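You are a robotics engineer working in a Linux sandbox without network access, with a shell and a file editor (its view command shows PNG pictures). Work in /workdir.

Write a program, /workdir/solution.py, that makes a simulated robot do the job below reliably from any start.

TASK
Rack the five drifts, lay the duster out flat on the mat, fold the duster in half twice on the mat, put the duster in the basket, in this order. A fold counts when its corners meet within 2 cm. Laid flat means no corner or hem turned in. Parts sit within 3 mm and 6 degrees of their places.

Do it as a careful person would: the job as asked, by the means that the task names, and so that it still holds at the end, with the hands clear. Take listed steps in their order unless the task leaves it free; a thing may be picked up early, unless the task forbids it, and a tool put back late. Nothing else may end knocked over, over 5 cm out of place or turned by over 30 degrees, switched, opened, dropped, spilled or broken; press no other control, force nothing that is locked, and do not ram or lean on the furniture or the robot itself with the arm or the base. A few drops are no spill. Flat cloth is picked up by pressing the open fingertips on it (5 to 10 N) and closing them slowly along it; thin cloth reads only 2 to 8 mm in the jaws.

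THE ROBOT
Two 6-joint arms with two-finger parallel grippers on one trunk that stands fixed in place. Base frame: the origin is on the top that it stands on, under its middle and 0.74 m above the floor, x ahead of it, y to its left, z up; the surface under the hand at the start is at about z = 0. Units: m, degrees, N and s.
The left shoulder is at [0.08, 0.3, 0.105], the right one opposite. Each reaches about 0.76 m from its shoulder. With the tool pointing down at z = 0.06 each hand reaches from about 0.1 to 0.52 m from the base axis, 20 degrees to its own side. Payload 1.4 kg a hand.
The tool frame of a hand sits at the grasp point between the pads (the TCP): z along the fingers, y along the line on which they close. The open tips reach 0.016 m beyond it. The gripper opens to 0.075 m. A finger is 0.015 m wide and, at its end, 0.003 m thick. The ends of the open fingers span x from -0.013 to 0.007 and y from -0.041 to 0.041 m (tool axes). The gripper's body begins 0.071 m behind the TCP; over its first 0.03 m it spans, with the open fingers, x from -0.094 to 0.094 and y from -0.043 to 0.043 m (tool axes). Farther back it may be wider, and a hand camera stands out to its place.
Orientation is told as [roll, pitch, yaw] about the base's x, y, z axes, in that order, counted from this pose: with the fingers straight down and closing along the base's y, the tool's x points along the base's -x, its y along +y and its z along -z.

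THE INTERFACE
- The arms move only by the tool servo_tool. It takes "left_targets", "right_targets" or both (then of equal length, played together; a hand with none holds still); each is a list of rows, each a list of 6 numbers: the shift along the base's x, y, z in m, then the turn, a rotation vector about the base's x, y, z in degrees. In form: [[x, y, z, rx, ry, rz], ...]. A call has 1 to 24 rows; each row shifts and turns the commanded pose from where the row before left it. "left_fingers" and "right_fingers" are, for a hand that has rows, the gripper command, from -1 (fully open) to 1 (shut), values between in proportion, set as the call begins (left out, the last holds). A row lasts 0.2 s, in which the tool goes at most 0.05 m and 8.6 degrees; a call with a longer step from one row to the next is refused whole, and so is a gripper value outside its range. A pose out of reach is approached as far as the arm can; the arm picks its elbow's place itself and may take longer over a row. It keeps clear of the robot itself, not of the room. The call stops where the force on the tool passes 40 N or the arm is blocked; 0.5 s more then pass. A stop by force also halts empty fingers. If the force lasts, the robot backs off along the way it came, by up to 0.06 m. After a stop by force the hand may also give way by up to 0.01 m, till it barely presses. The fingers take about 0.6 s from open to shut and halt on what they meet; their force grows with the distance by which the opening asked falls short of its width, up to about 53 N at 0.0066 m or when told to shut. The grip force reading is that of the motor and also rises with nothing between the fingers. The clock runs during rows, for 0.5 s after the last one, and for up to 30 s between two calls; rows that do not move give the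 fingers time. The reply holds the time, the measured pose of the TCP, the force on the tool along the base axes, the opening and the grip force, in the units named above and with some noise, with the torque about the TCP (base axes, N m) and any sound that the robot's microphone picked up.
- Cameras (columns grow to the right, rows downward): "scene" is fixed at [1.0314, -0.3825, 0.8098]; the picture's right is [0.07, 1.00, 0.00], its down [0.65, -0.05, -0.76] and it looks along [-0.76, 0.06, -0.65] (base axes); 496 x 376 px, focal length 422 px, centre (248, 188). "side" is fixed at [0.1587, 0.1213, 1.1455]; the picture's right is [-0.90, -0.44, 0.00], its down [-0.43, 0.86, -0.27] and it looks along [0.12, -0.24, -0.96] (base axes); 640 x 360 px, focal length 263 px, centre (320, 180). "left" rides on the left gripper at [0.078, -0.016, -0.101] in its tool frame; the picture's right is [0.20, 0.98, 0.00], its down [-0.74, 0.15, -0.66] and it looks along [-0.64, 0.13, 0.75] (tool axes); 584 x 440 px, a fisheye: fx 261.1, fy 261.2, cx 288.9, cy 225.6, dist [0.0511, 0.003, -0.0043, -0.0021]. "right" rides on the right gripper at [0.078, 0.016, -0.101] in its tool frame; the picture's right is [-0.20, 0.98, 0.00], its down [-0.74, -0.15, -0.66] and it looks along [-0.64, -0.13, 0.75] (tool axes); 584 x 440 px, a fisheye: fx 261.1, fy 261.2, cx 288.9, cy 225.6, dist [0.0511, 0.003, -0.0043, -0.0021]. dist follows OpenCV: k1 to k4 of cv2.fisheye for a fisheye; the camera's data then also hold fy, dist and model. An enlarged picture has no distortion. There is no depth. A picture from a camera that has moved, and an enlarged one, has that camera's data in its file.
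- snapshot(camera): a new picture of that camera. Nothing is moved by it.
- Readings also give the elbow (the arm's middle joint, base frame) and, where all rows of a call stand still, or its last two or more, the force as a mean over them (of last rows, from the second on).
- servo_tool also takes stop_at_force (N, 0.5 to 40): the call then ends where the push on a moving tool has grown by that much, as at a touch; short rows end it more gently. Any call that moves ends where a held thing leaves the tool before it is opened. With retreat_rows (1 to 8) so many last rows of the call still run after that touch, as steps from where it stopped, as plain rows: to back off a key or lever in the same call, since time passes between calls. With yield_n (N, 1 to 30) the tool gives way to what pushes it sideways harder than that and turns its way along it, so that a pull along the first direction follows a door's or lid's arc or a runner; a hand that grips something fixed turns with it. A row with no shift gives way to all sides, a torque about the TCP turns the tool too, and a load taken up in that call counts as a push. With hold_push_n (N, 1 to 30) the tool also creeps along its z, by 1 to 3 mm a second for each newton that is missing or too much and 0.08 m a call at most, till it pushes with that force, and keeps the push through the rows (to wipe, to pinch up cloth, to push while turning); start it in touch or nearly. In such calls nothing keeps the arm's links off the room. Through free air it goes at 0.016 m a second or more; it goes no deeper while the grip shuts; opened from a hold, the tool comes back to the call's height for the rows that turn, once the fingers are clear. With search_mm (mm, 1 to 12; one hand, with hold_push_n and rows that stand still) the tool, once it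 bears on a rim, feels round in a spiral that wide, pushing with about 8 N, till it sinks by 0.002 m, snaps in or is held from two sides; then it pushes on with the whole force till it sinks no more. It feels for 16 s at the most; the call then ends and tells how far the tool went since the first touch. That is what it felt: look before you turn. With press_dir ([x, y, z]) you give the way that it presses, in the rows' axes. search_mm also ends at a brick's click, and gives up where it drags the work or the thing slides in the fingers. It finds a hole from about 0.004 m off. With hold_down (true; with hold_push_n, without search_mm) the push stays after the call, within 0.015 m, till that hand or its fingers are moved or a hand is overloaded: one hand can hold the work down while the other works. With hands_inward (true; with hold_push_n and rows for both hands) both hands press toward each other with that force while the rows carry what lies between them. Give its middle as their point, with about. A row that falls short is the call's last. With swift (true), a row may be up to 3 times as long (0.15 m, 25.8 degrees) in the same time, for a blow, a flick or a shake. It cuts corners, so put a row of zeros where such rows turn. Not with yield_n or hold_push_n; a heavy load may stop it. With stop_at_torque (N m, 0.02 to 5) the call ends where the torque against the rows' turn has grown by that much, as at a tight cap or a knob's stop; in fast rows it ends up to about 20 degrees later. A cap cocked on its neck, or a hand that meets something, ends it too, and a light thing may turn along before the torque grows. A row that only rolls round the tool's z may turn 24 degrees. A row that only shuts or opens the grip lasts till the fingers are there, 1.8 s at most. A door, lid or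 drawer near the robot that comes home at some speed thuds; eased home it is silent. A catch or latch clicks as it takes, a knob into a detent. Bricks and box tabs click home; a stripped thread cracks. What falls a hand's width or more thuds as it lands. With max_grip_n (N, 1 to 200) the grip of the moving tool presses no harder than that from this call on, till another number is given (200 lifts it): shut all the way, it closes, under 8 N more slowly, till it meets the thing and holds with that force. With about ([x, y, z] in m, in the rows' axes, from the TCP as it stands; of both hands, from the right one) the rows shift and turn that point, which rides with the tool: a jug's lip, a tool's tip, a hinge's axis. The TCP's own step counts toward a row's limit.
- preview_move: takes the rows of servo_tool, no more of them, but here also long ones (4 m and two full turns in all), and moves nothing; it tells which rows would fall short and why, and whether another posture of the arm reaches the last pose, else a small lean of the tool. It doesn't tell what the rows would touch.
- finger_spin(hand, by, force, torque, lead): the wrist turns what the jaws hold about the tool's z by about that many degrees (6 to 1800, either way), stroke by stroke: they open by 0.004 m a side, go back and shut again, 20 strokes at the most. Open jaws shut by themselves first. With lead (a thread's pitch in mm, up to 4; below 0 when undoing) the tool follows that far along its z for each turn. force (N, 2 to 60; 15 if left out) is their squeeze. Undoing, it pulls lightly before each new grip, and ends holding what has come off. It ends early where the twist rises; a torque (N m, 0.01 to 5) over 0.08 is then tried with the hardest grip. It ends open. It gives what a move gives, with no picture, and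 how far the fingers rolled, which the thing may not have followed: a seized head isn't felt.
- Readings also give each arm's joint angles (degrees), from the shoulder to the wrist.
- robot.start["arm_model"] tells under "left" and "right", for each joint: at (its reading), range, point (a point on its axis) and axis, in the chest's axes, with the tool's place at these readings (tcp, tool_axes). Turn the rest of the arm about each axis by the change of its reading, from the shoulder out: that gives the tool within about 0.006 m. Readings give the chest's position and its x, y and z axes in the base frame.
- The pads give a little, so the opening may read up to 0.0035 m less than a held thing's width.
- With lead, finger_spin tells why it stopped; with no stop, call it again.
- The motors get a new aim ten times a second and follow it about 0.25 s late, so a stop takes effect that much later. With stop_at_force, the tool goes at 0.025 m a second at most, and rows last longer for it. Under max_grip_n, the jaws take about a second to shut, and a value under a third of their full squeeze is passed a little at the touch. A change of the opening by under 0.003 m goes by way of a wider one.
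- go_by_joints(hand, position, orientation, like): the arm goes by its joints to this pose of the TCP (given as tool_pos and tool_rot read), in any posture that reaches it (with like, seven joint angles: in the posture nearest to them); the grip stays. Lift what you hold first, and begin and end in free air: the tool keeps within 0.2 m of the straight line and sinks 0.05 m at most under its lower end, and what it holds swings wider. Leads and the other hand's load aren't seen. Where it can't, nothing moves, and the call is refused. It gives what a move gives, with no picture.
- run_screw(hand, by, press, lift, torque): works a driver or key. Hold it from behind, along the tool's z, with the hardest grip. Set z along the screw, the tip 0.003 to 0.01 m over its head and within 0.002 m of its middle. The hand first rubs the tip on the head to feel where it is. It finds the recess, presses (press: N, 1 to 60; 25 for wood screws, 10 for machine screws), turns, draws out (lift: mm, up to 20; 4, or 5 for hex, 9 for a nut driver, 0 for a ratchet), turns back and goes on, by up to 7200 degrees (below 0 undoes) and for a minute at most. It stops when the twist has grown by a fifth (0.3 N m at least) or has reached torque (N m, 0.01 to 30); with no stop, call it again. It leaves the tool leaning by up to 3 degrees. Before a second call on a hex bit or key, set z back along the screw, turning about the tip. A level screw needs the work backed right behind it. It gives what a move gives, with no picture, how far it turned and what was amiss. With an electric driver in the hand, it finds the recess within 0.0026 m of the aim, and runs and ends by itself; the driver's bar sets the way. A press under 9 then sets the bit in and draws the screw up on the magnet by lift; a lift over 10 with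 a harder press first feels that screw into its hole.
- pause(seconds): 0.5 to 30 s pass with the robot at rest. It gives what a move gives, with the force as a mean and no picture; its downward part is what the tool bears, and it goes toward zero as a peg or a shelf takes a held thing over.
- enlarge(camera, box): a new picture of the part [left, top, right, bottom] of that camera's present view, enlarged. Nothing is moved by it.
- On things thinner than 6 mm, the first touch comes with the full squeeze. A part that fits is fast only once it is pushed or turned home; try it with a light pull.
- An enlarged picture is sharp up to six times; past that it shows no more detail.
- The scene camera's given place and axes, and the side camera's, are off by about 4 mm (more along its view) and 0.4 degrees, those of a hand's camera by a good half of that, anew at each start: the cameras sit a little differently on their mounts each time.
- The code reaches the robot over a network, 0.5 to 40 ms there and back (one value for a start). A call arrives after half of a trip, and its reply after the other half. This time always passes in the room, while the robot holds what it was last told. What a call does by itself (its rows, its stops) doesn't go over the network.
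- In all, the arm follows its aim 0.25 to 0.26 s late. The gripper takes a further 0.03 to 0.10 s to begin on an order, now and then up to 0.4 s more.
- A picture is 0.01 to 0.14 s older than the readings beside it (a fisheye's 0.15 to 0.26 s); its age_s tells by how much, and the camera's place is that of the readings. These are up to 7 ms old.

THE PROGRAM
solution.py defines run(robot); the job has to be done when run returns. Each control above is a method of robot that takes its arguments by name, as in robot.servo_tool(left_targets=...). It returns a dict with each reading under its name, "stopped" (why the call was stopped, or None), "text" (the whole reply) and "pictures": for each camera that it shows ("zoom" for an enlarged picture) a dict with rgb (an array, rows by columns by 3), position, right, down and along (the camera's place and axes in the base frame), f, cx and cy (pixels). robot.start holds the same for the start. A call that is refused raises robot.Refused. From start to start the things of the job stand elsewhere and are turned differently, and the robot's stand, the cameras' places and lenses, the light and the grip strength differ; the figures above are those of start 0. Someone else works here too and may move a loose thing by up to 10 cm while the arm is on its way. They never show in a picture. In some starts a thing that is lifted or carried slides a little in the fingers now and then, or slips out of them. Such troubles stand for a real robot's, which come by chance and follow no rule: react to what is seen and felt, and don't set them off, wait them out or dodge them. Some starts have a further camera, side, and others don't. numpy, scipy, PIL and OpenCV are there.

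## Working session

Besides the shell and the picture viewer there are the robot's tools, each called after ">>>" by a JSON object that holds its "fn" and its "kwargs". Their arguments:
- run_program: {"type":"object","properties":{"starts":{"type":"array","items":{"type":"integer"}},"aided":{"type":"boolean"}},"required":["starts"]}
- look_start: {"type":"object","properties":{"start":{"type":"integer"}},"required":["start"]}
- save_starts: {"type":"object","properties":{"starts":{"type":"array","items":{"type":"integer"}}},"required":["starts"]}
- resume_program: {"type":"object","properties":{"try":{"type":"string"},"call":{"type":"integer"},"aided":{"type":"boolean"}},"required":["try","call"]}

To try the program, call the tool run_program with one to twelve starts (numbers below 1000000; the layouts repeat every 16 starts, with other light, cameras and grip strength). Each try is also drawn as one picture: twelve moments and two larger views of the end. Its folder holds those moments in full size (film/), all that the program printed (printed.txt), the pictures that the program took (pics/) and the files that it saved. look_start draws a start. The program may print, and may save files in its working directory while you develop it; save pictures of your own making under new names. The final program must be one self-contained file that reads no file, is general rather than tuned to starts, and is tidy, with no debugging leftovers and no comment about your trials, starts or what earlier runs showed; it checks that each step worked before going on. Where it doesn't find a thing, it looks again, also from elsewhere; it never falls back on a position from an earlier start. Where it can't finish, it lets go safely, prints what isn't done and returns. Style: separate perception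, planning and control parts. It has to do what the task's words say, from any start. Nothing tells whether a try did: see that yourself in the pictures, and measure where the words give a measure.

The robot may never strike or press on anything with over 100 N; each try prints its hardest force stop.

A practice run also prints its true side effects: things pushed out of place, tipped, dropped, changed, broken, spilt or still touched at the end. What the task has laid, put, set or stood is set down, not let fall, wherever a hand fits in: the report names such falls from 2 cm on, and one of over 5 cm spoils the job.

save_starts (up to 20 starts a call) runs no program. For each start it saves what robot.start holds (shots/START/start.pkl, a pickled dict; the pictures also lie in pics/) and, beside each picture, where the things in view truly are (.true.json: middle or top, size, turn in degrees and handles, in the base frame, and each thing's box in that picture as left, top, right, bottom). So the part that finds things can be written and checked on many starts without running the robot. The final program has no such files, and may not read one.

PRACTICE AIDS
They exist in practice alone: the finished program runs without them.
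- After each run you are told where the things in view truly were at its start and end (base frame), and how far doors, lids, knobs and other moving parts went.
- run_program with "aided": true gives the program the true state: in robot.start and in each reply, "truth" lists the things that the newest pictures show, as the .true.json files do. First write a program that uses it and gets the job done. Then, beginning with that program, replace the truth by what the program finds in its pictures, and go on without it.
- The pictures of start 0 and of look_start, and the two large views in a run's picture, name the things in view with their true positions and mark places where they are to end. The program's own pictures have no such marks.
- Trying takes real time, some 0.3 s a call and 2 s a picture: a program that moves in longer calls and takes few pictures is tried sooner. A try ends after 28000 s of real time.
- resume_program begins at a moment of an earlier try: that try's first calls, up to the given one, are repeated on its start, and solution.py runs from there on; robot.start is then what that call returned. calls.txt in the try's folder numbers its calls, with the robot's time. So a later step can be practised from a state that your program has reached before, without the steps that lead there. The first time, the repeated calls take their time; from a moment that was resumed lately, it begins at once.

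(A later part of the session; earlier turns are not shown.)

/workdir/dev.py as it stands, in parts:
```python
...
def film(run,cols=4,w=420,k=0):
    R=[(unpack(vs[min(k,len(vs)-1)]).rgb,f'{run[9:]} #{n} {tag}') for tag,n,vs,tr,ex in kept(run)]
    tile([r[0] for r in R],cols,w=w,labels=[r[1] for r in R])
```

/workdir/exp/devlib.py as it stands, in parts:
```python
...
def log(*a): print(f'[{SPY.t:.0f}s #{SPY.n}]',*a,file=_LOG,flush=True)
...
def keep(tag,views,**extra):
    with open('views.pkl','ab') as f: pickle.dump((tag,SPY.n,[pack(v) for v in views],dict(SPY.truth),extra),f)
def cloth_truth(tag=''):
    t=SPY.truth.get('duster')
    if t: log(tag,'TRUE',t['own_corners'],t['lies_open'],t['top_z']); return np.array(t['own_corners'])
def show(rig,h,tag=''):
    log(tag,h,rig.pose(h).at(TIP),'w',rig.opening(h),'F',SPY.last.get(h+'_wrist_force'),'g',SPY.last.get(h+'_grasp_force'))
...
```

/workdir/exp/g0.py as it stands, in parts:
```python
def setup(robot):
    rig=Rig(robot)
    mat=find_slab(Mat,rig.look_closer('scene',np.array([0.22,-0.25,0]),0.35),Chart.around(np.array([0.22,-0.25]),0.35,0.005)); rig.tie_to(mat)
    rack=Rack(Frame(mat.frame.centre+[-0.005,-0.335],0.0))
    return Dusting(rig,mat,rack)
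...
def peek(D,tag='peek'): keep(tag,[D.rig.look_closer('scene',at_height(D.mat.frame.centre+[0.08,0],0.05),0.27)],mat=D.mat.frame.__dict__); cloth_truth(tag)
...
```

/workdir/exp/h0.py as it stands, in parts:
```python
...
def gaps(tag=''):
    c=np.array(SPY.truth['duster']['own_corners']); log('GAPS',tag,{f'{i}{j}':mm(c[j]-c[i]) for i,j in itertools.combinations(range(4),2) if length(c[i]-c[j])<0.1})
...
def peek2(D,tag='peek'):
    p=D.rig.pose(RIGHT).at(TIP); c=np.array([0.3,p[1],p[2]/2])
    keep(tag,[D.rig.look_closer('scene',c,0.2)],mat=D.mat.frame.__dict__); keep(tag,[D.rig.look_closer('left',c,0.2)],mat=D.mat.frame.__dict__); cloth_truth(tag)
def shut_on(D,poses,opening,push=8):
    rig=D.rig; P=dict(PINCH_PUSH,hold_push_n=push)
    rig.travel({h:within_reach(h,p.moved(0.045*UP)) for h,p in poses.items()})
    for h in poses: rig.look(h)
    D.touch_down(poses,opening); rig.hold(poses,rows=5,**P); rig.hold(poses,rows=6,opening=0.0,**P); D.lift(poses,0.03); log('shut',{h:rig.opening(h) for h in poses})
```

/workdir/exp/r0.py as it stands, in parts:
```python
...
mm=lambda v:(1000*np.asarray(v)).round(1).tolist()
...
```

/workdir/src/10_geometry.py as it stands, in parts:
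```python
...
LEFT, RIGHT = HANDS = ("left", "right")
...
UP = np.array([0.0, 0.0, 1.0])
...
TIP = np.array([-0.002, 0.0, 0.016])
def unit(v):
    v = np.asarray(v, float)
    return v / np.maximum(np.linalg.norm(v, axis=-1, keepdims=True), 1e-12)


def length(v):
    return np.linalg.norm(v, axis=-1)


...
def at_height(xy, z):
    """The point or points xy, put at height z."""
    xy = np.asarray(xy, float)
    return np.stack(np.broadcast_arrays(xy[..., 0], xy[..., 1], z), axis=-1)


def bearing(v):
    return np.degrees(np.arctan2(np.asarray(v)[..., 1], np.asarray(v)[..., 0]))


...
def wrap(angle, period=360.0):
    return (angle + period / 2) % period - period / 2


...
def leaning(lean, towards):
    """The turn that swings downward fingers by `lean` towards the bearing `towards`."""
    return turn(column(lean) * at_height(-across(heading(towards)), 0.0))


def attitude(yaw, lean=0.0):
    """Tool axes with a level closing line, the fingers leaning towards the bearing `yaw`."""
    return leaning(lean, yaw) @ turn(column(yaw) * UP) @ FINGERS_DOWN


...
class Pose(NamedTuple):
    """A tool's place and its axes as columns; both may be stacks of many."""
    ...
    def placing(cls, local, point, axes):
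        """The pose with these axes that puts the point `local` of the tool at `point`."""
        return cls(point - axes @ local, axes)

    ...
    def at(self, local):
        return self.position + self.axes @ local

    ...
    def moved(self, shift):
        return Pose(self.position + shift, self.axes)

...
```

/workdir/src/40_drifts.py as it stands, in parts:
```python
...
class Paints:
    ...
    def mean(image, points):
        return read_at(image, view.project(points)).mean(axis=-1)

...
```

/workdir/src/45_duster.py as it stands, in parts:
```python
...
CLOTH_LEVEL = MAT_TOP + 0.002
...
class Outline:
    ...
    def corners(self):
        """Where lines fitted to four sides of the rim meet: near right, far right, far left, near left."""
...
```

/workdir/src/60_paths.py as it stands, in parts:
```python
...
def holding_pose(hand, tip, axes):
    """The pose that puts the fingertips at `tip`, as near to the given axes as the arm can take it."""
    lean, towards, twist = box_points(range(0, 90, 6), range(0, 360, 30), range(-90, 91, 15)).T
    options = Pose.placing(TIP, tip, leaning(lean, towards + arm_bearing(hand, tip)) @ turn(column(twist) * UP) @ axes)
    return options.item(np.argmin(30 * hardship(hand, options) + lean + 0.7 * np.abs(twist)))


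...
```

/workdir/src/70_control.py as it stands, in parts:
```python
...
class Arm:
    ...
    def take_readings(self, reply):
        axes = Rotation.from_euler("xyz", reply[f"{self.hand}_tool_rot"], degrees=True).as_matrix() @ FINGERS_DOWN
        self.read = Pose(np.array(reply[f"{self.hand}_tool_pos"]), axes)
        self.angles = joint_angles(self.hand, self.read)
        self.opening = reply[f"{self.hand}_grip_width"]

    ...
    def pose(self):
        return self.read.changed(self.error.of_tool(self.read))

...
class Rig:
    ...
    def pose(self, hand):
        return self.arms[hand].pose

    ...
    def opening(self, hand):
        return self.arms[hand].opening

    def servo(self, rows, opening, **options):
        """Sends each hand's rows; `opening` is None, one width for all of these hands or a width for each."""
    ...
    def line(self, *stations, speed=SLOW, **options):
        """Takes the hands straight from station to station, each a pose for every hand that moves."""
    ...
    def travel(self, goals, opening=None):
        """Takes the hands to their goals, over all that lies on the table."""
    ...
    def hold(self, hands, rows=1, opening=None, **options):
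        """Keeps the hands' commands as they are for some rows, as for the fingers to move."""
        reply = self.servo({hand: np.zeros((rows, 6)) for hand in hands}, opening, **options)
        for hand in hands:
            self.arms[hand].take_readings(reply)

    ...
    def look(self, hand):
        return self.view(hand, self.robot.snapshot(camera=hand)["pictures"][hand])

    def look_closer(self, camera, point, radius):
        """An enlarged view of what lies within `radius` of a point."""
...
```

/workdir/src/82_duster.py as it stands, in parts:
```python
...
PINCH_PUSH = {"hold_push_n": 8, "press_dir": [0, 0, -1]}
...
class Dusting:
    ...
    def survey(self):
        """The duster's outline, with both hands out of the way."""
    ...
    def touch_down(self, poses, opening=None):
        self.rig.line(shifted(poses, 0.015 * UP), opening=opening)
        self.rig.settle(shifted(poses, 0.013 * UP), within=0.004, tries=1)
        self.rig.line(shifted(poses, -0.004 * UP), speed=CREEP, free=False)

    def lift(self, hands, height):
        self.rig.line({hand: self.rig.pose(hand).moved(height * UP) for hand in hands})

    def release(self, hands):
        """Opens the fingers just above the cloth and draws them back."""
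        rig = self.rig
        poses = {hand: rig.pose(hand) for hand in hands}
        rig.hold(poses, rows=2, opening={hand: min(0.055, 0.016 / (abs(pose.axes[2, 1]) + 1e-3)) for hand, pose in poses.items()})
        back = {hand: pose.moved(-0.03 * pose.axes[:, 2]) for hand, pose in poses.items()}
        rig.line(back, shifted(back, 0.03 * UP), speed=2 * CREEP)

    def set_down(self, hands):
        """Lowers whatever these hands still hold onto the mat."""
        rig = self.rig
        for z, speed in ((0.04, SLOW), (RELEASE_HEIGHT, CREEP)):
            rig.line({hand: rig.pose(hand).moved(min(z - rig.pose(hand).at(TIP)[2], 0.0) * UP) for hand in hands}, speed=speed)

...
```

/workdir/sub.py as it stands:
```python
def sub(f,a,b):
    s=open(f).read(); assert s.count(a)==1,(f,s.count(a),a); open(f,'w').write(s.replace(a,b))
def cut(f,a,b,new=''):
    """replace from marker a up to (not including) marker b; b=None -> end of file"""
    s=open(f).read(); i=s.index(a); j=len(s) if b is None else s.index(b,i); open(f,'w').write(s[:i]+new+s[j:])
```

View /workdir/my/m.png

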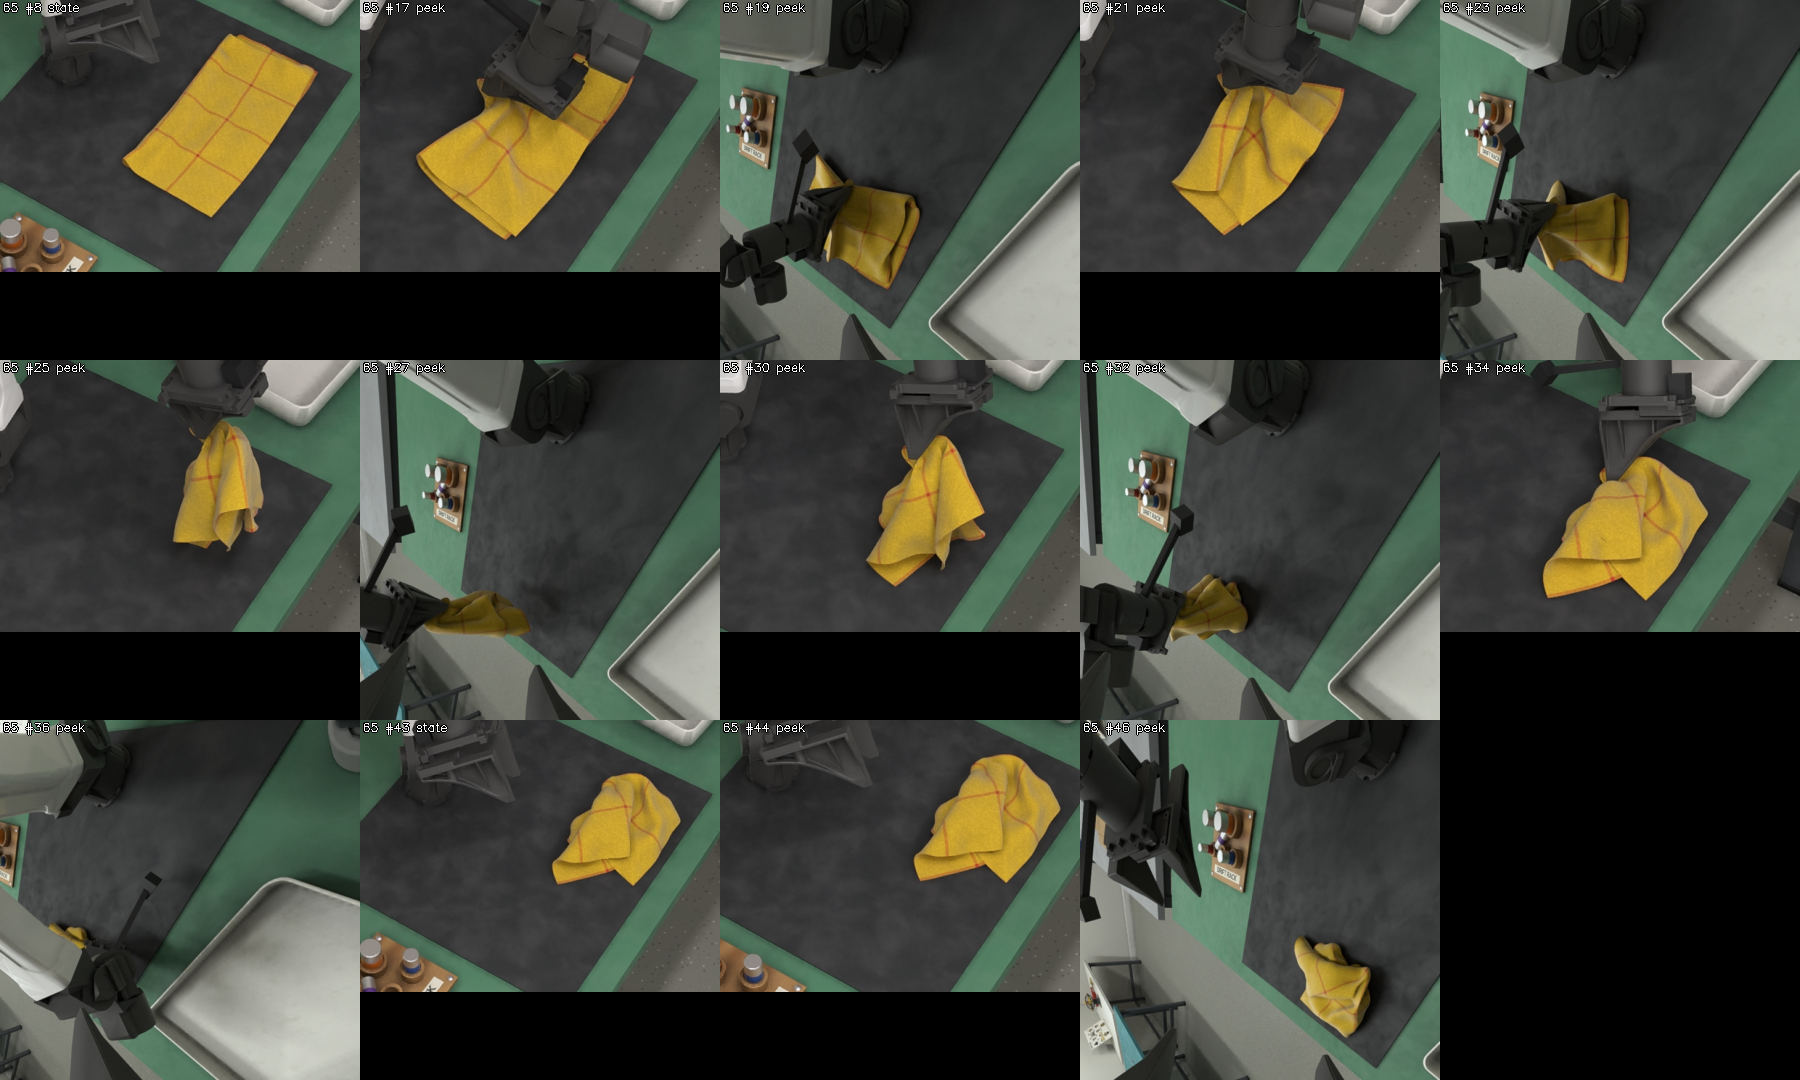

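```bash
cd /workdir
cat >> exp/h0.py <<'E'
def tipview(D,h=RIGHT): keep('tip',[D.rig.look_closer(h,D.rig.pose(h).at(TIP),0.06)],mat=D.mat.frame.__dict__)
def sideview(D,r=0.09): keep('sc',[D.rig.look_closer('scene',D.rig.pose(RIGHT).at(TIP),r)],mat=D.mat.frame.__dict__)
def sweep(D,edge,d,opening=0.05,out=0.008,push=8,steps=5,share=1.0):
    rig=D.rig; P=dict(PINCH_PUSH,hold_push_n=push); yaw=wrap(bearing(d)-90,180)
    p=Pose.placing(TIP,at_height(edge+(opening/2-out)*d,CLOTH_LEVEL),attitude(yaw))
    rig.travel({RIGHT:p.moved(0.045*UP)}); rig.look(RIGHT)
    D.touch_down({RIGHT:p},opening); rig.hold([RIGHT],rows=5,**P); tipview(D)
    for w in np.linspace(opening,0,steps+1)[1:]:
        r=rig.servo({RIGHT:[[*(share*d*opening/steps/4),0,0,0,0]]*2},w,**P); rig.arms[RIGHT].take_readings(r); show(rig,RIGHT,'sweep')
        if round(w/opening*steps) in (0,2): tipview(D)
    D.lift([RIGHT],0.04); show(rig,RIGHT,'up'); tipview(D); sideview(D,0.13); cloth_truth()
    return p
def fold_over(D,a,b,lean=45):
    rig=D.rig; d=unit(b-a); L=length(b-a); yaw=wrap(bearing(d)-90,180)
    st=lambda s,z,k:{RIGHT:holding_pose(RIGHT,at_height(a+s*d,z),leaning(k*lean,bearing(-d))@attitude(yaw))}
    rig.line(st(0.25*L,0.08,0),st(0.5*L,0.115,0.3),speed=0.14); peek(D)
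    rig.line(st(0.75*L,0.09,0.8),st(L-0.02,0.035,1),st(L-0.015,0.02,1),speed=0.14); peek(D)
    D.release([RIGHT]); o=D.survey(); gaps()
E
cat > exp/h2.py <<'E'
def main(robot):
    D=setup(robot); rig=D.rig
    o=D.survey(); c=o.corners(); a,b=(c[0]+c[1])/2,(c[3]+c[2])/2
    sweep(D,a,unit(b-a)); fold_over(D,a,b)
E
./mk r0 f1 g0 h0 h2
cat > show <<'E'
#!/bin/bash
cd /workdir; r=$(ls runs | tail -1); echo $r; cut -c1-170 runs/$r/log.txt | grep -v -e "'name'" -e " area " -e "SAY real"; python3 - <<F
from dev import *
film('$r',cols=${1:-4},w=${2:-380})
F
E
chmod +x show
```

```text
(no output)
```

>>> {"fn": "resume_program", "kwargs": {"try": "021_start65", "call": 448, "aided": true}}

```text
start 65: the program ran to its end; ended at 616 s after 40 calls; force stops 0; side effects: none; picture: runs/023_start65/film.png
truly, at the start (base frame, m): red bearing drift middle [0.152, -0.767, 0.025], turned -18.0 degrees; purple bearing drift middle [0.293, -0.684, 0.025], turned -36.0 degrees; blue bearing drift middle [0.386, -0.652, 0.025], turned -118.0 degrees; green bearing drift middle [0.416, -0.795, 0.025], turned 64.0 degrees; orange bearing drift middle [0.275, -0.807, 0.025], turned 154.0 degrees; duster middle [0.312, -0.309, 0.023], its own corners [[0.254, -0.363, 0.004], [0.213, -0.281, 0.007], [0.404, -0.32, 0.004], [0.34, -0.403, 0.004]], 23% lying open; mat top [0.22, -0.3, 0.003], turned 90.0 degrees; cloth basket top [0.254, 0.107, 0.004], turned 85.0 degrees; basket middle [0.254, 0.107, 0.02], turned 85.0 degrees
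truly, at the end (base frame, m): red bearing drift middle [0.227, -0.683, 0.033], turned -66.0 degrees; purple bearing drift middle [0.202, -0.651, 0.017], turned 43.0 degrees; blue bearing drift middle [0.227, -0.587, 0.033], turned -128.0 degrees; green bearing drift middle [0.175, -0.663, 0.033], turned 9.0 degrees; orange bearing drift middle [0.175, -0.607, 0.033], turned 152.0 degrees; duster middle [0.319, -0.19, 0.011], its own corners [[0.384, -0.105, 0.006], [0.384, -0.116, 0.006], [0.389, -0.082, 0.004], [0.408, -0.272, 0.004]], 31% lying open; mat top [0.22, -0.3, 0.003], turned 90.0 degrees; cloth basket top [0.254, 0.107, 0.004], turned 85.0 degrees; basket middle [0.254, 0.107, 0.02], turned 85.0 degrees
real 63 cpu 3
```

```bash
cd /workdir && ./show 5 340
```

```text
023_start65
[584s #8] STATE TRUE [[0.384, -0.105, 0.007], [0.377, -0.103, 0.006], [0.381, -0.418, 0.008], [0.368, -0.408, 0.005]] 0.49 0.024
[595s #14]   press {'right': ([293.8, -380.3, 9.2], 11.2)}
[596s #17] sweep right [ 0.297 -0.375  0.009] w 0.0398 F [0.5, -0.1, 10.0] g 0.1
[597s #18] sweep right [ 0.297 -0.371  0.009] w 0.03 F [2.1, -1.0, 11.2] g 0.3
[598s #19] sweep right [ 0.297 -0.37   0.009] w 0.0208 F [1.5, -2.1, 11.8] g 4.2
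[599s #22]   STOPPED: stopped in row 2 (right hand): the held thing left the tool; the commanded pose is now the measured one
[599s #22] sweep right [ 0.293 -0.371  0.012] w 0.01 F [0.8, -0.8, 4.7] g 0.2
[600s #23] sweep right [ 0.293 -0.37   0.012] w 0.0022 F [0.4, -1.8, 4.1] g 53.2
[602s #26] up right [ 0.291 -0.367  0.065] w 0.0022 F [0.3, -0.5, -2.2] g 52.8
[602s #29]  TRUE [[0.384, -0.105, 0.007], [0.385, -0.119, 0.006], [0.368, -0.422, 0.051], [0.367, -0.41, 0.004]] 0.46 0.073
[604s #31] peek TRUE [[0.384, -0.105, 0.006], [0.385, -0.119, 0.006], [0.385, -0.275, 0.118], [0.386, -0.352, 0.005]] 0.36 0.136
[607s #33] peek TRUE [[0.384, -0.105, 0.006], [0.384, -0.116, 0.006], [0.387, -0.129, 0.034], [0.407, -0.274, 0.004]] 0.29 0.042
[616s #40] STATE TRUE [[0.384, -0.105, 0.006], [0.384, -0.116, 0.006], [0.389, -0.082, 0.004], [0.408, -0.272, 0.004]] 0.31 0.04
[616s #40] GAPS  {'01': [0.0, -11.0, 0.0], '02': [5.0, 23.0, -2.0], '12': [5.0, 34.0, -2.0]}
```

View /workdir/my/m.png

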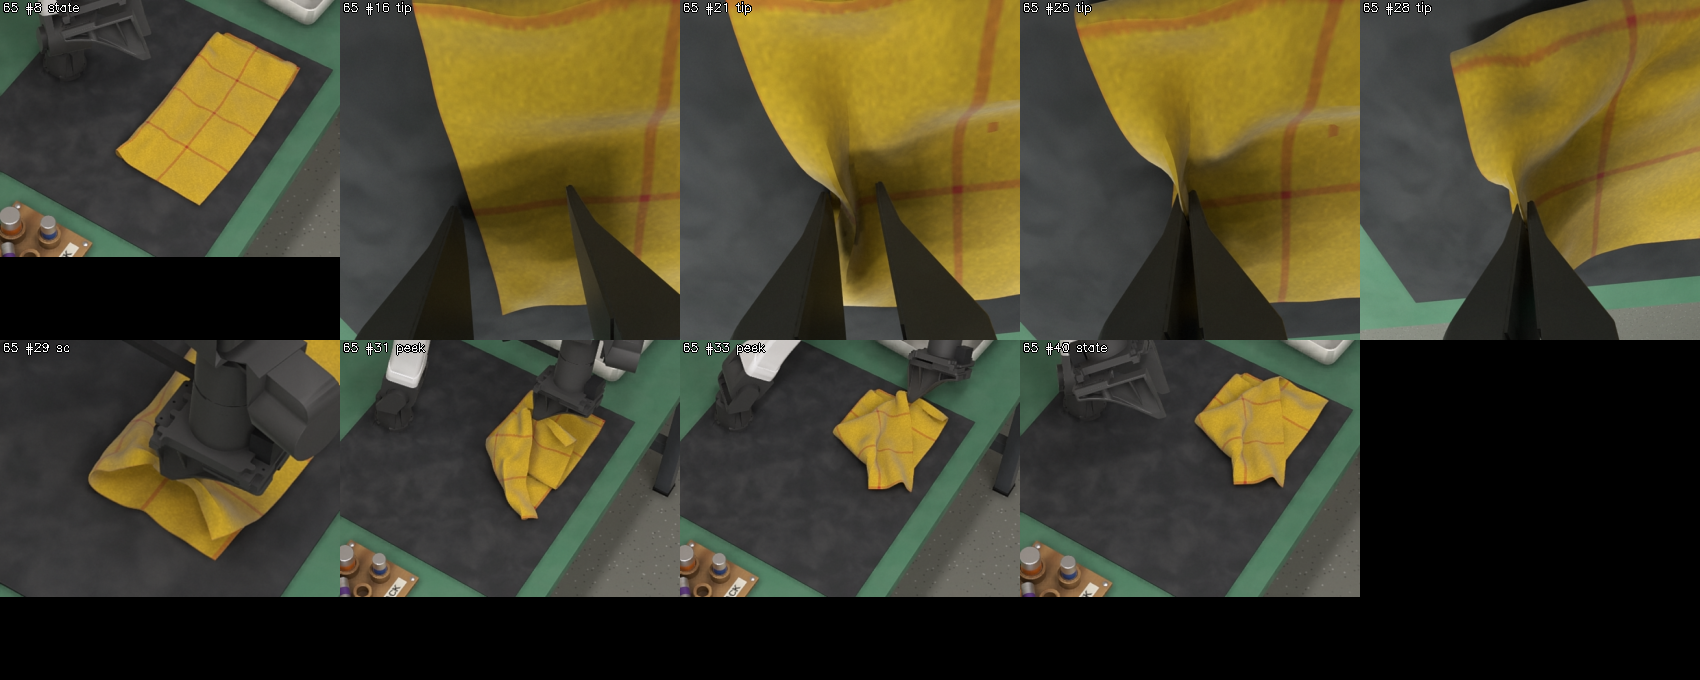

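```bash
cd /workdir && python3 - <<'E'
from sub import *
cut('exp/h0.py','def sweep(','def fold_over','''def sweep(D,edge,d,opening=0.05,out=0.008,push=8,tilt=5,share=1.0,rows=6):
    rig=D.rig; P=dict(PINCH_PUSH,hold_push_n=push); yaw=wrap(bearing(d)-90+10,180)-10
    p=Pose.placing(TIP,at_height(edge+(opening/2-out)*d,CLOTH_LEVEL),leaning(tilt,bearing(d))@attitude(yaw))
    rig.travel({RIGHT:p.moved(0.045*UP)}); rig.look(RIGHT)
    D.touch_down({RIGHT:p},opening); rig.hold([RIGHT],rows=5,**P)
    tl=lambda:log('   tilt',round(float(np.degrees(np.arcsin(rig.pose(RIGHT).axes[:2,2]@d))),1),'inset',mm((rig.pose(RIGHT).at(TIP)[:2]-edge)@d),'w',rig.opening(RIGHT))
    tl()
    r=rig.servo({RIGHT:[[*(share*d*opening/2/rows),0,0,0,0]]*rows},0.0,**P); rig.arms[RIGHT].take_readings(r); tl(); tipview(D)
    D.lift([RIGHT],0.035); tl(); sideview(D,0.13); cloth_truth()
    return p
def put_back(D):
    D.set_down([RIGHT]); D.release([RIGHT])
''')
E
cat > exp/h2.py <<'E'
def main(robot):
    D=setup(robot); rig=D.rig
    o=D.survey(); c=o.corners(); a,b=(c[0]+c[1])/2,(c[3]+c[2])/2
    sweep(D,a,unit(b-a),opening=0.06,tilt=5); put_back(D)
    sweep(D,b,unit(a-b),opening=0.06,tilt=10); put_back(D)
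    sweep(D,(c[1]+c[2])/2,unit(c[0]-c[1]),opening=0.06,tilt=5,push=15); put_back(D)
    D.survey()
E
./mk r0 f1 g0 h0 h2
```

```text
(no output)
```

>>> {"fn": "resume_program", "kwargs": {"try": "021_start65", "call": 448, "aided": true}}

```text
start 65: the program ran to its end; ended at 644 s after 57 calls; force stops 0; side effects: none; picture: runs/024_start65/film.png
truly, at the start (base frame, m): red bearing drift middle [0.152, -0.767, 0.025], turned -18.0 degrees; purple bearing drift middle [0.293, -0.684, 0.025], turned -36.0 degrees; blue bearing drift middle [0.386, -0.652, 0.025], turned -118.0 degrees; green bearing drift middle [0.416, -0.795, 0.025], turned 64.0 degrees; orange bearing drift middle [0.275, -0.807, 0.025], turned 154.0 degrees; duster middle [0.312, -0.309, 0.023], its own corners [[0.254, -0.363, 0.004], [0.213, -0.281, 0.007], [0.404, -0.32, 0.004], [0.34, -0.403, 0.004]], 23% lying open; mat top [0.22, -0.3, 0.003], turned 90.0 degrees; cloth basket top [0.254, 0.107, 0.004], turned 85.0 degrees; basket middle [0.254, 0.107, 0.02], turned 85.0 degrees
truly, at the end (base frame, m): red bearing drift middle [0.227, -0.683, 0.033], turned -66.0 degrees; purple bearing drift middle [0.202, -0.651, 0.017], turned 43.0 degrees; blue bearing drift middle [0.227, -0.587, 0.033], turned -128.0 degrees; green bearing drift middle [0.175, -0.663, 0.033], turned 9.0 degrees; orange bearing drift middle [0.175, -0.607, 0.033], turned 152.0 degrees; duster middle [0.309, -0.254, 0.01], its own corners [[0.386, -0.116, 0.006], [0.388, -0.122, 0.006], [0.403, -0.367, 0.005], [0.374, -0.386, 0.004]], 41% lying open; mat top [0.22, -0.3, 0.003], turned 90.0 degrees; cloth basket top [0.254, 0.107, 0.004], turned 85.0 degrees; basket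 middle [0.254, 0.107, 0.02], turned 85.0 degrees
real 92 cpu 3
```

```bash
cd /workdir && ./show 4 380
```

```text
024_start65
[583s #8] STATE TRUE [[0.384, -0.105, 0.007], [0.377, -0.103, 0.006], [0.381, -0.418, 0.008], [0.368, -0.408, 0.005]] 0.49 0.024
[594s #14]   press {'right': ([294.7, -375.3, 10.8], 10.9)}
[594s #14]    tilt 5.2 inset 23.2 w 0.0595
[596s #15]    tilt 1.3 inset 30.1 w 0.0025
[598s #18]    tilt 4.1 inset 47.1 w 0.0022
[598s #19]  TRUE [[0.383, -0.105, 0.007], [0.387, -0.124, 0.005], [0.349, -0.415, 0.042], [0.356, -0.396, 0.042]] 0.44 0.06
[612s #28]   press {'right': ([302.3, -104.5, 14.5], 9.7)}
[612s #28]    tilt 9.2 inset 19.1 w 0.06
[614s #29]    tilt 5.0 inset 23.7 w 0.0
[615s #32]    tilt 7.9 inset 42.5 w 0.0
[615s #33]  TRUE [[0.381, -0.105, 0.004], [0.377, -0.109, 0.006], [0.359, -0.417, 0.007], [0.348, -0.41, 0.004]] 0.45 0.034
[631s #43]   press {'right': ([352.7, -241.5, 9.9], 15.0)}
[631s #43]    tilt 5.3 inset 23.7 w 0.0597
[633s #44]    tilt 0.1 inset 27.8 w 0.0022
[634s #47]    tilt 4.7 inset 50.0 w 0.0022
[634s #48]  TRUE [[0.384, -0.111, 0.008], [0.39, -0.122, 0.006], [0.4, -0.381, 0.004], [0.368, -0.396, 0.004]] 0.42 0.052
[644s #57] STATE TRUE [[0.386, -0.116, 0.006], [0.388, -0.122, 0.006], [0.403, -0.367, 0.005], [0.374, -0.386, 0.004]] 0.41 0.039
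```

View /workdir/my/m.png

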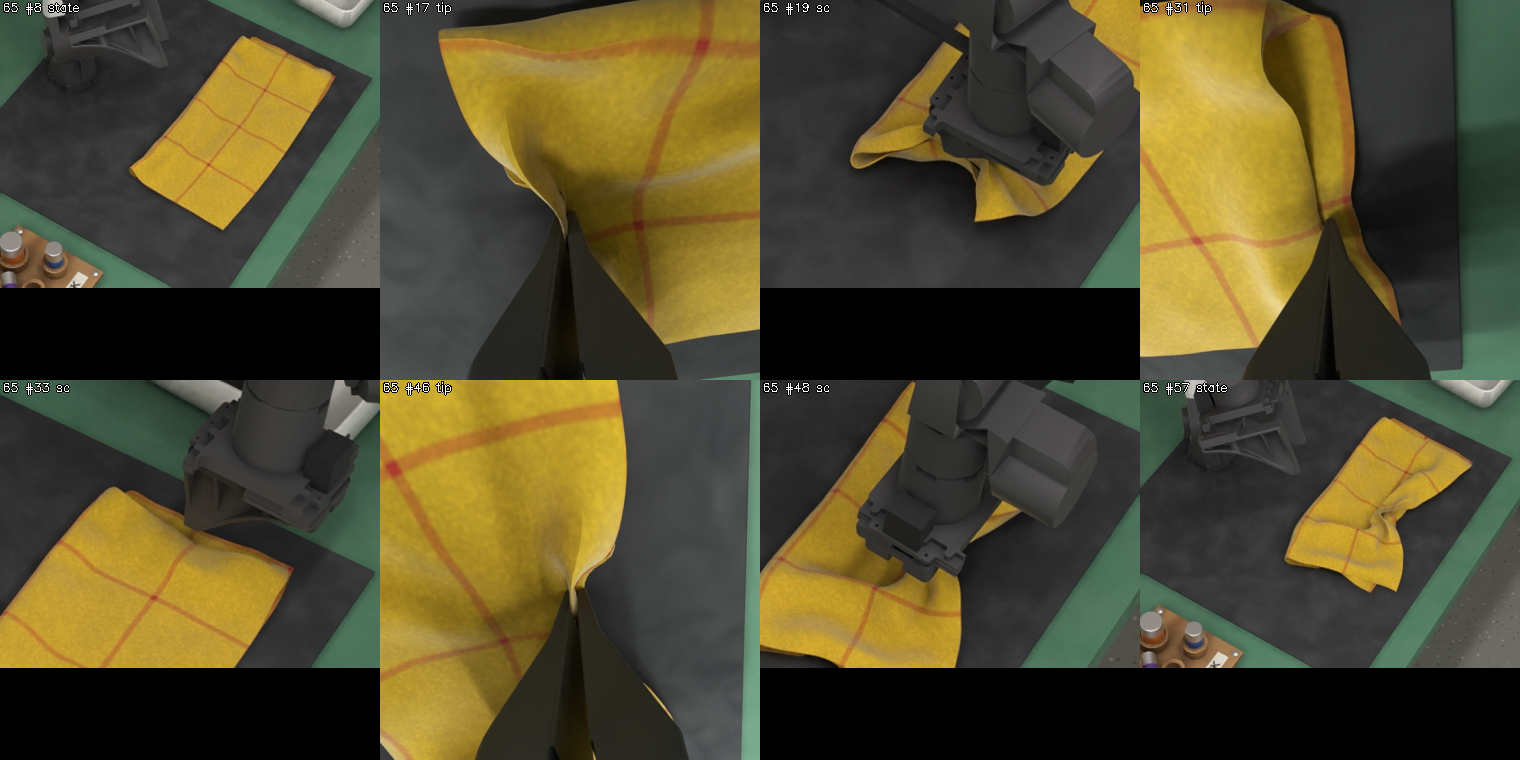

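```bash
cd /workdir
cat > exp/h2.py <<'E'
def main(robot):
    D=setup(robot); rig=D.rig
    o=D.survey(); c=o.corners(); a,b=(c[0]+c[1])/2,(c[3]+c[2])/2
    sweep(D,a,unit(b-a),opening=0.06,tilt=5,out=0.01)
    d=unit(b-a); L=length(b-a); yaw=wrap(bearing(d)-90,180)
    st=lambda s,z,k:{RIGHT:holding_pose(RIGHT,at_height(a+s*d,z),leaning(k,bearing(-d))@attitude(yaw))}
    rig.line(st(0.25*L,0.09,-20),st(0.5*L,0.125,10),speed=0.14); peek2(D)
    rig.line(st(0.75*L,0.105,45),speed=0.14); peek2(D)
    rig.line(st(L-0.035,0.06,52),st(L-0.025,0.025,52),speed=0.14); peek2(D)
    D.release([RIGHT]); o=D.survey(); gaps()
E
./mk r0 f1 g0 h0 h2
```

```text
(no output)
```

>>> {"fn": "resume_program", "kwargs": {"try": "021_start65", "call": 448, "aided": true}}

```text
start 65: the program ran to its end; ended at 619 s after 38 calls; force stops 0; side effects: none; picture: runs/025_start65/film.png
truly, at the start (base frame, m): red bearing drift middle [0.152, -0.767, 0.025], turned -18.0 degrees; purple bearing drift middle [0.293, -0.684, 0.025], turned -36.0 degrees; blue bearing drift middle [0.386, -0.652, 0.025], turned -118.0 degrees; green bearing drift middle [0.416, -0.795, 0.025], turned 64.0 degrees; orange bearing drift middle [0.275, -0.807, 0.025], turned 154.0 degrees; duster middle [0.312, -0.309, 0.023], its own corners [[0.254, -0.363, 0.004], [0.213, -0.281, 0.007], [0.404, -0.32, 0.004], [0.34, -0.403, 0.004]], 23% lying open; mat top [0.22, -0.3, 0.003], turned 90.0 degrees; cloth basket top [0.254, 0.107, 0.004], turned 85.0 degrees; basket middle [0.254, 0.107, 0.02], turned 85.0 degrees
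truly, at the end (base frame, m): red bearing drift middle [0.227, -0.683, 0.033], turned -66.0 degrees; purple bearing drift middle [0.202, -0.651, 0.017], turned 43.0 degrees; blue bearing drift middle [0.227, -0.587, 0.033], turned -128.0 degrees; green bearing drift middle [0.175, -0.663, 0.033], turned 9.0 degrees; orange bearing drift middle [0.175, -0.607, 0.033], turned 152.0 degrees; duster middle [0.318, -0.195, 0.012], its own corners [[0.383, -0.105, 0.006], [0.386, -0.121, 0.005], [0.378, -0.078, 0.007], [0.383, -0.201, 0.009]], 28% lying open; mat top [0.22, -0.3, 0.003], turned 90.0 degrees; cloth basket top [0.254, 0.107, 0.004], turned 85.0 degrees; basket middle [0.254, 0.107, 0.02], turned 85.0 degrees
real 73 cpu 3
```

```bash
cd /workdir && ./show 5 340
```

```text
025_start65
[583s #8] STATE TRUE [[0.384, -0.105, 0.007], [0.377, -0.103, 0.006], [0.381, -0.418, 0.008], [0.368, -0.408, 0.005]] 0.49 0.024
[595s #14]   press {'right': ([295.1, -377.5, 10.3], 10.4)}
[595s #14]    tilt 5.3 inset 21.0 w 0.0595
[597s #15]    tilt 2.5 inset 32.9 w 0.0025
[598s #18]    tilt 4.3 inset 45.8 w 0.0022
[598s #19]  TRUE [[0.383, -0.105, 0.007], [0.387, -0.122, 0.005], [0.357, -0.414, 0.048], [0.357, -0.398, 0.039]] 0.44 0.062
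[601s #23] peek TRUE [[0.383, -0.105, 0.007], [0.387, -0.122, 0.005], [0.381, -0.278, 0.137], [0.382, -0.254, 0.052]] 0.32 0.142
[603s #27] peek TRUE [[0.383, -0.105, 0.007], [0.387, -0.122, 0.005], [0.39, -0.16, 0.122], [0.381, -0.208, 0.024]] 0.29 0.122
[606s #31] peek TRUE [[0.383, -0.105, 0.004], [0.386, -0.122, 0.005], [0.392, -0.132, 0.026], [0.382, -0.198, 0.009]] 0.27 0.055
[619s #38] STATE TRUE [[0.383, -0.105, 0.006], [0.386, -0.121, 0.005], [0.378, -0.078, 0.007], [0.383, -0.201, 0.009]] 0.28 0.054
[619s #38] GAPS  {'01': [3.0, -16.0, -1.0], '02': [-5.0, 27.0, 1.0], '03': [0.0, -96.0, 3.0], '12': [-8.0, 43.0, 2.0], '13': [-3.0, -80.0, 4.0]}
```

View /workdir/my/m.png

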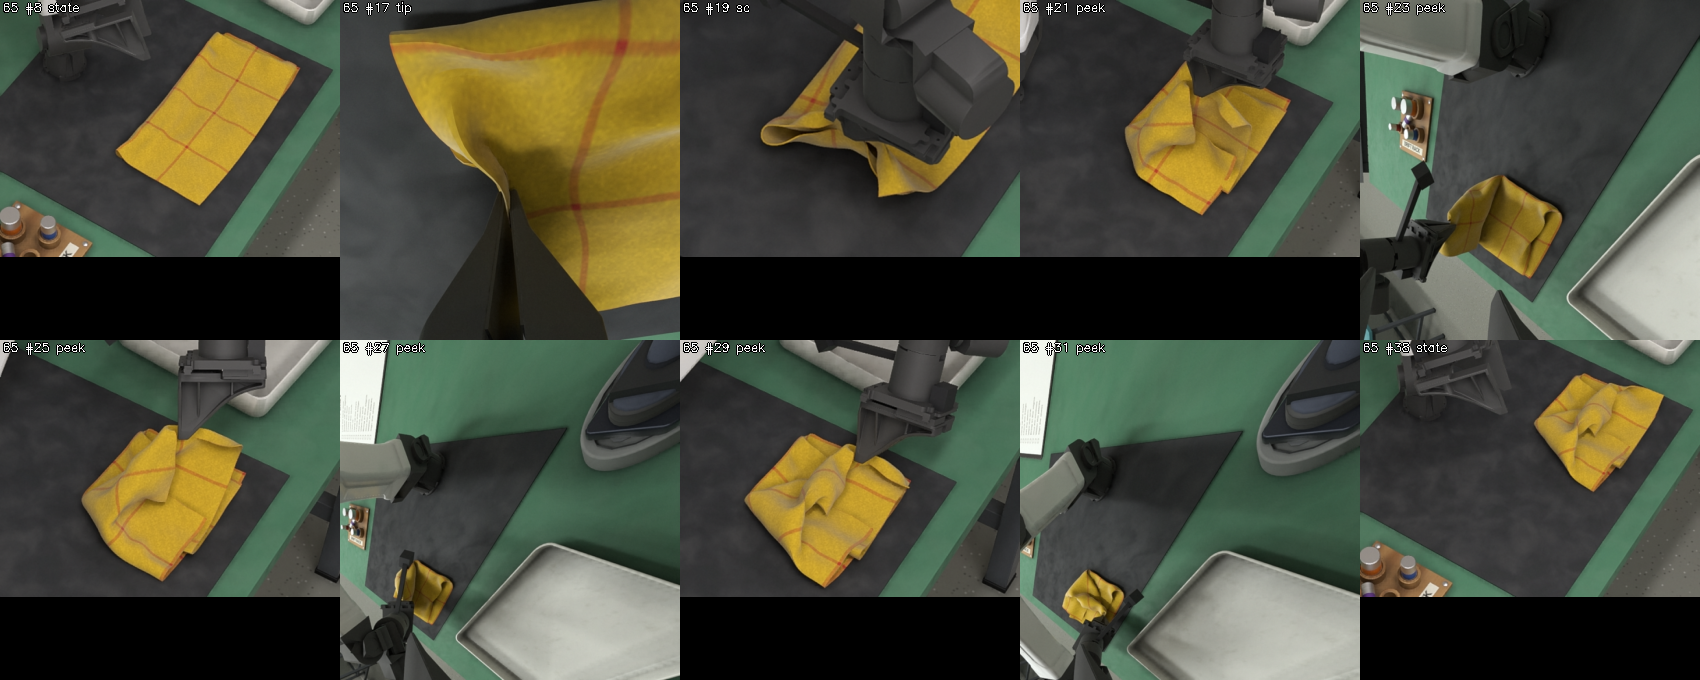

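```bash
cd /workdir
cat > exp/h2.py <<'E'
def main(robot):
    D=setup(robot); rig=D.rig
    for side,inset,lean,push in ((1,0.02,0,25),(0,0.004,8,10),(2,0.02,0,3)):
        o=D.survey(); c=o.corners(); a=(c[side]+c[side+1])/2; d=unit(c.mean(axis=0)-a)
        yaw=wrap(bearing(d)+10,180)-10
        shut_on(D,{RIGHT:Pose.placing(TIP,at_height(a+inset*d,CLOTH_LEVEL),leaning(lean,bearing(d))@attitude(yaw))},0.06,push)
        tipview(D); sideview(D,0.13); cloth_truth(); put_back(D)
    D.survey()
E
./mk r0 f1 g0 h0 h2
```

```text
(no output)
```

>>> {"fn": "resume_program", "kwargs": {"try": "021_start65", "call": 448, "aided": true}}

```text
start 65: the program ran to its end; ended at 657 s after 67 calls; force stops 0; side effects: none; picture: runs/026_start65/film.png
truly, at the start (base frame, m): red bearing drift middle [0.152, -0.767, 0.025], turned -18.0 degrees; purple bearing drift middle [0.293, -0.684, 0.025], turned -36.0 degrees; blue bearing drift middle [0.386, -0.652, 0.025], turned -118.0 degrees; green bearing drift middle [0.416, -0.795, 0.025], turned 64.0 degrees; orange bearing drift middle [0.275, -0.807, 0.025], turned 154.0 degrees; duster middle [0.312, -0.309, 0.023], its own corners [[0.254, -0.363, 0.004], [0.213, -0.281, 0.007], [0.404, -0.32, 0.004], [0.34, -0.403, 0.004]], 23% lying open; mat top [0.22, -0.3, 0.003], turned 90.0 degrees; cloth basket top [0.254, 0.107, 0.004], turned 85.0 degrees; basket middle [0.254, 0.107, 0.02], turned 85.0 degrees
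truly, at the end (base frame, m): red bearing drift middle [0.227, -0.683, 0.033], turned -66.0 degrees; purple bearing drift middle [0.202, -0.651, 0.017], turned 43.0 degrees; blue bearing drift middle [0.227, -0.587, 0.033], turned -128.0 degrees; green bearing drift middle [0.175, -0.663, 0.033], turned 9.0 degrees; orange bearing drift middle [0.175, -0.607, 0.033], turned 152.0 degrees; duster middle [0.315, -0.255, 0.007], its own corners [[0.384, -0.105, 0.007], [0.409, -0.114, 0.004], [0.37, -0.413, 0.01], [0.362, -0.411, 0.004]], 48% lying open; mat top [0.22, -0.3, 0.003], turned 90.0 degrees; cloth basket top [0.254, 0.107, 0.004], turned 85.0 degrees; basket middle [0.254, 0.107, 0.02], turned 85.0 degrees
real 129 cpu 4
```

```bash
cd /workdir && ./show 5 340
```

```text
026_start65
[583s #8] STATE TRUE [[0.384, -0.105, 0.007], [0.377, -0.103, 0.006], [0.381, -0.418, 0.008], [0.368, -0.408, 0.005]] 0.49 0.024
[595s #14]   press {'right': ([351.0, -244.0, 8.5], 24.5)}
[599s #16] shut {'right': 0.0022}
[599s #19]  TRUE [[0.384, -0.105, 0.007], [0.395, -0.127, 0.004], [0.404, -0.389, 0.009], [0.369, -0.408, 0.004]] 0.49 0.025
[610s #28] STATE TRUE [[0.384, -0.105, 0.007], [0.395, -0.126, 0.004], [0.405, -0.389, 0.009], [0.369, -0.408, 0.004]] 0.49 0.029
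[618s #33]   press {'right': ([302.2, -385.9, 9.2], 11.5)}
[622s #35]   STOPPED: stopped in row 4 (right hand): the held thing left the tool; the commanded pose is now the measured one
[622s #35] shut {'right': 0.0}
[622s #38]  TRUE [[0.384, -0.105, 0.007], [0.395, -0.126, 0.004], [0.387, -0.403, 0.008], [0.362, -0.411, 0.004]] 0.48 0.024
[632s #47] STATE TRUE [[0.384, -0.105, 0.007], [0.395, -0.126, 0.004], [0.37, -0.412, 0.01], [0.362, -0.411, 0.004]] 0.47 0.023
[642s #53]   press {'right': ([318.7, -92.8, 24.4], 3.8)}
[646s #55] shut {'right': 0.0}
[646s #58]  TRUE [[0.384, -0.105, 0.007], [0.419, -0.123, 0.004], [0.37, -0.413, 0.01], [0.362, -0.411, 0.004]] 0.49 0.025
[656s #67] STATE TRUE [[0.384, -0.105, 0.007], [0.409, -0.114, 0.004], [0.37, -0.413, 0.01], [0.362, -0.411, 0.004]] 0.48 0.026
```

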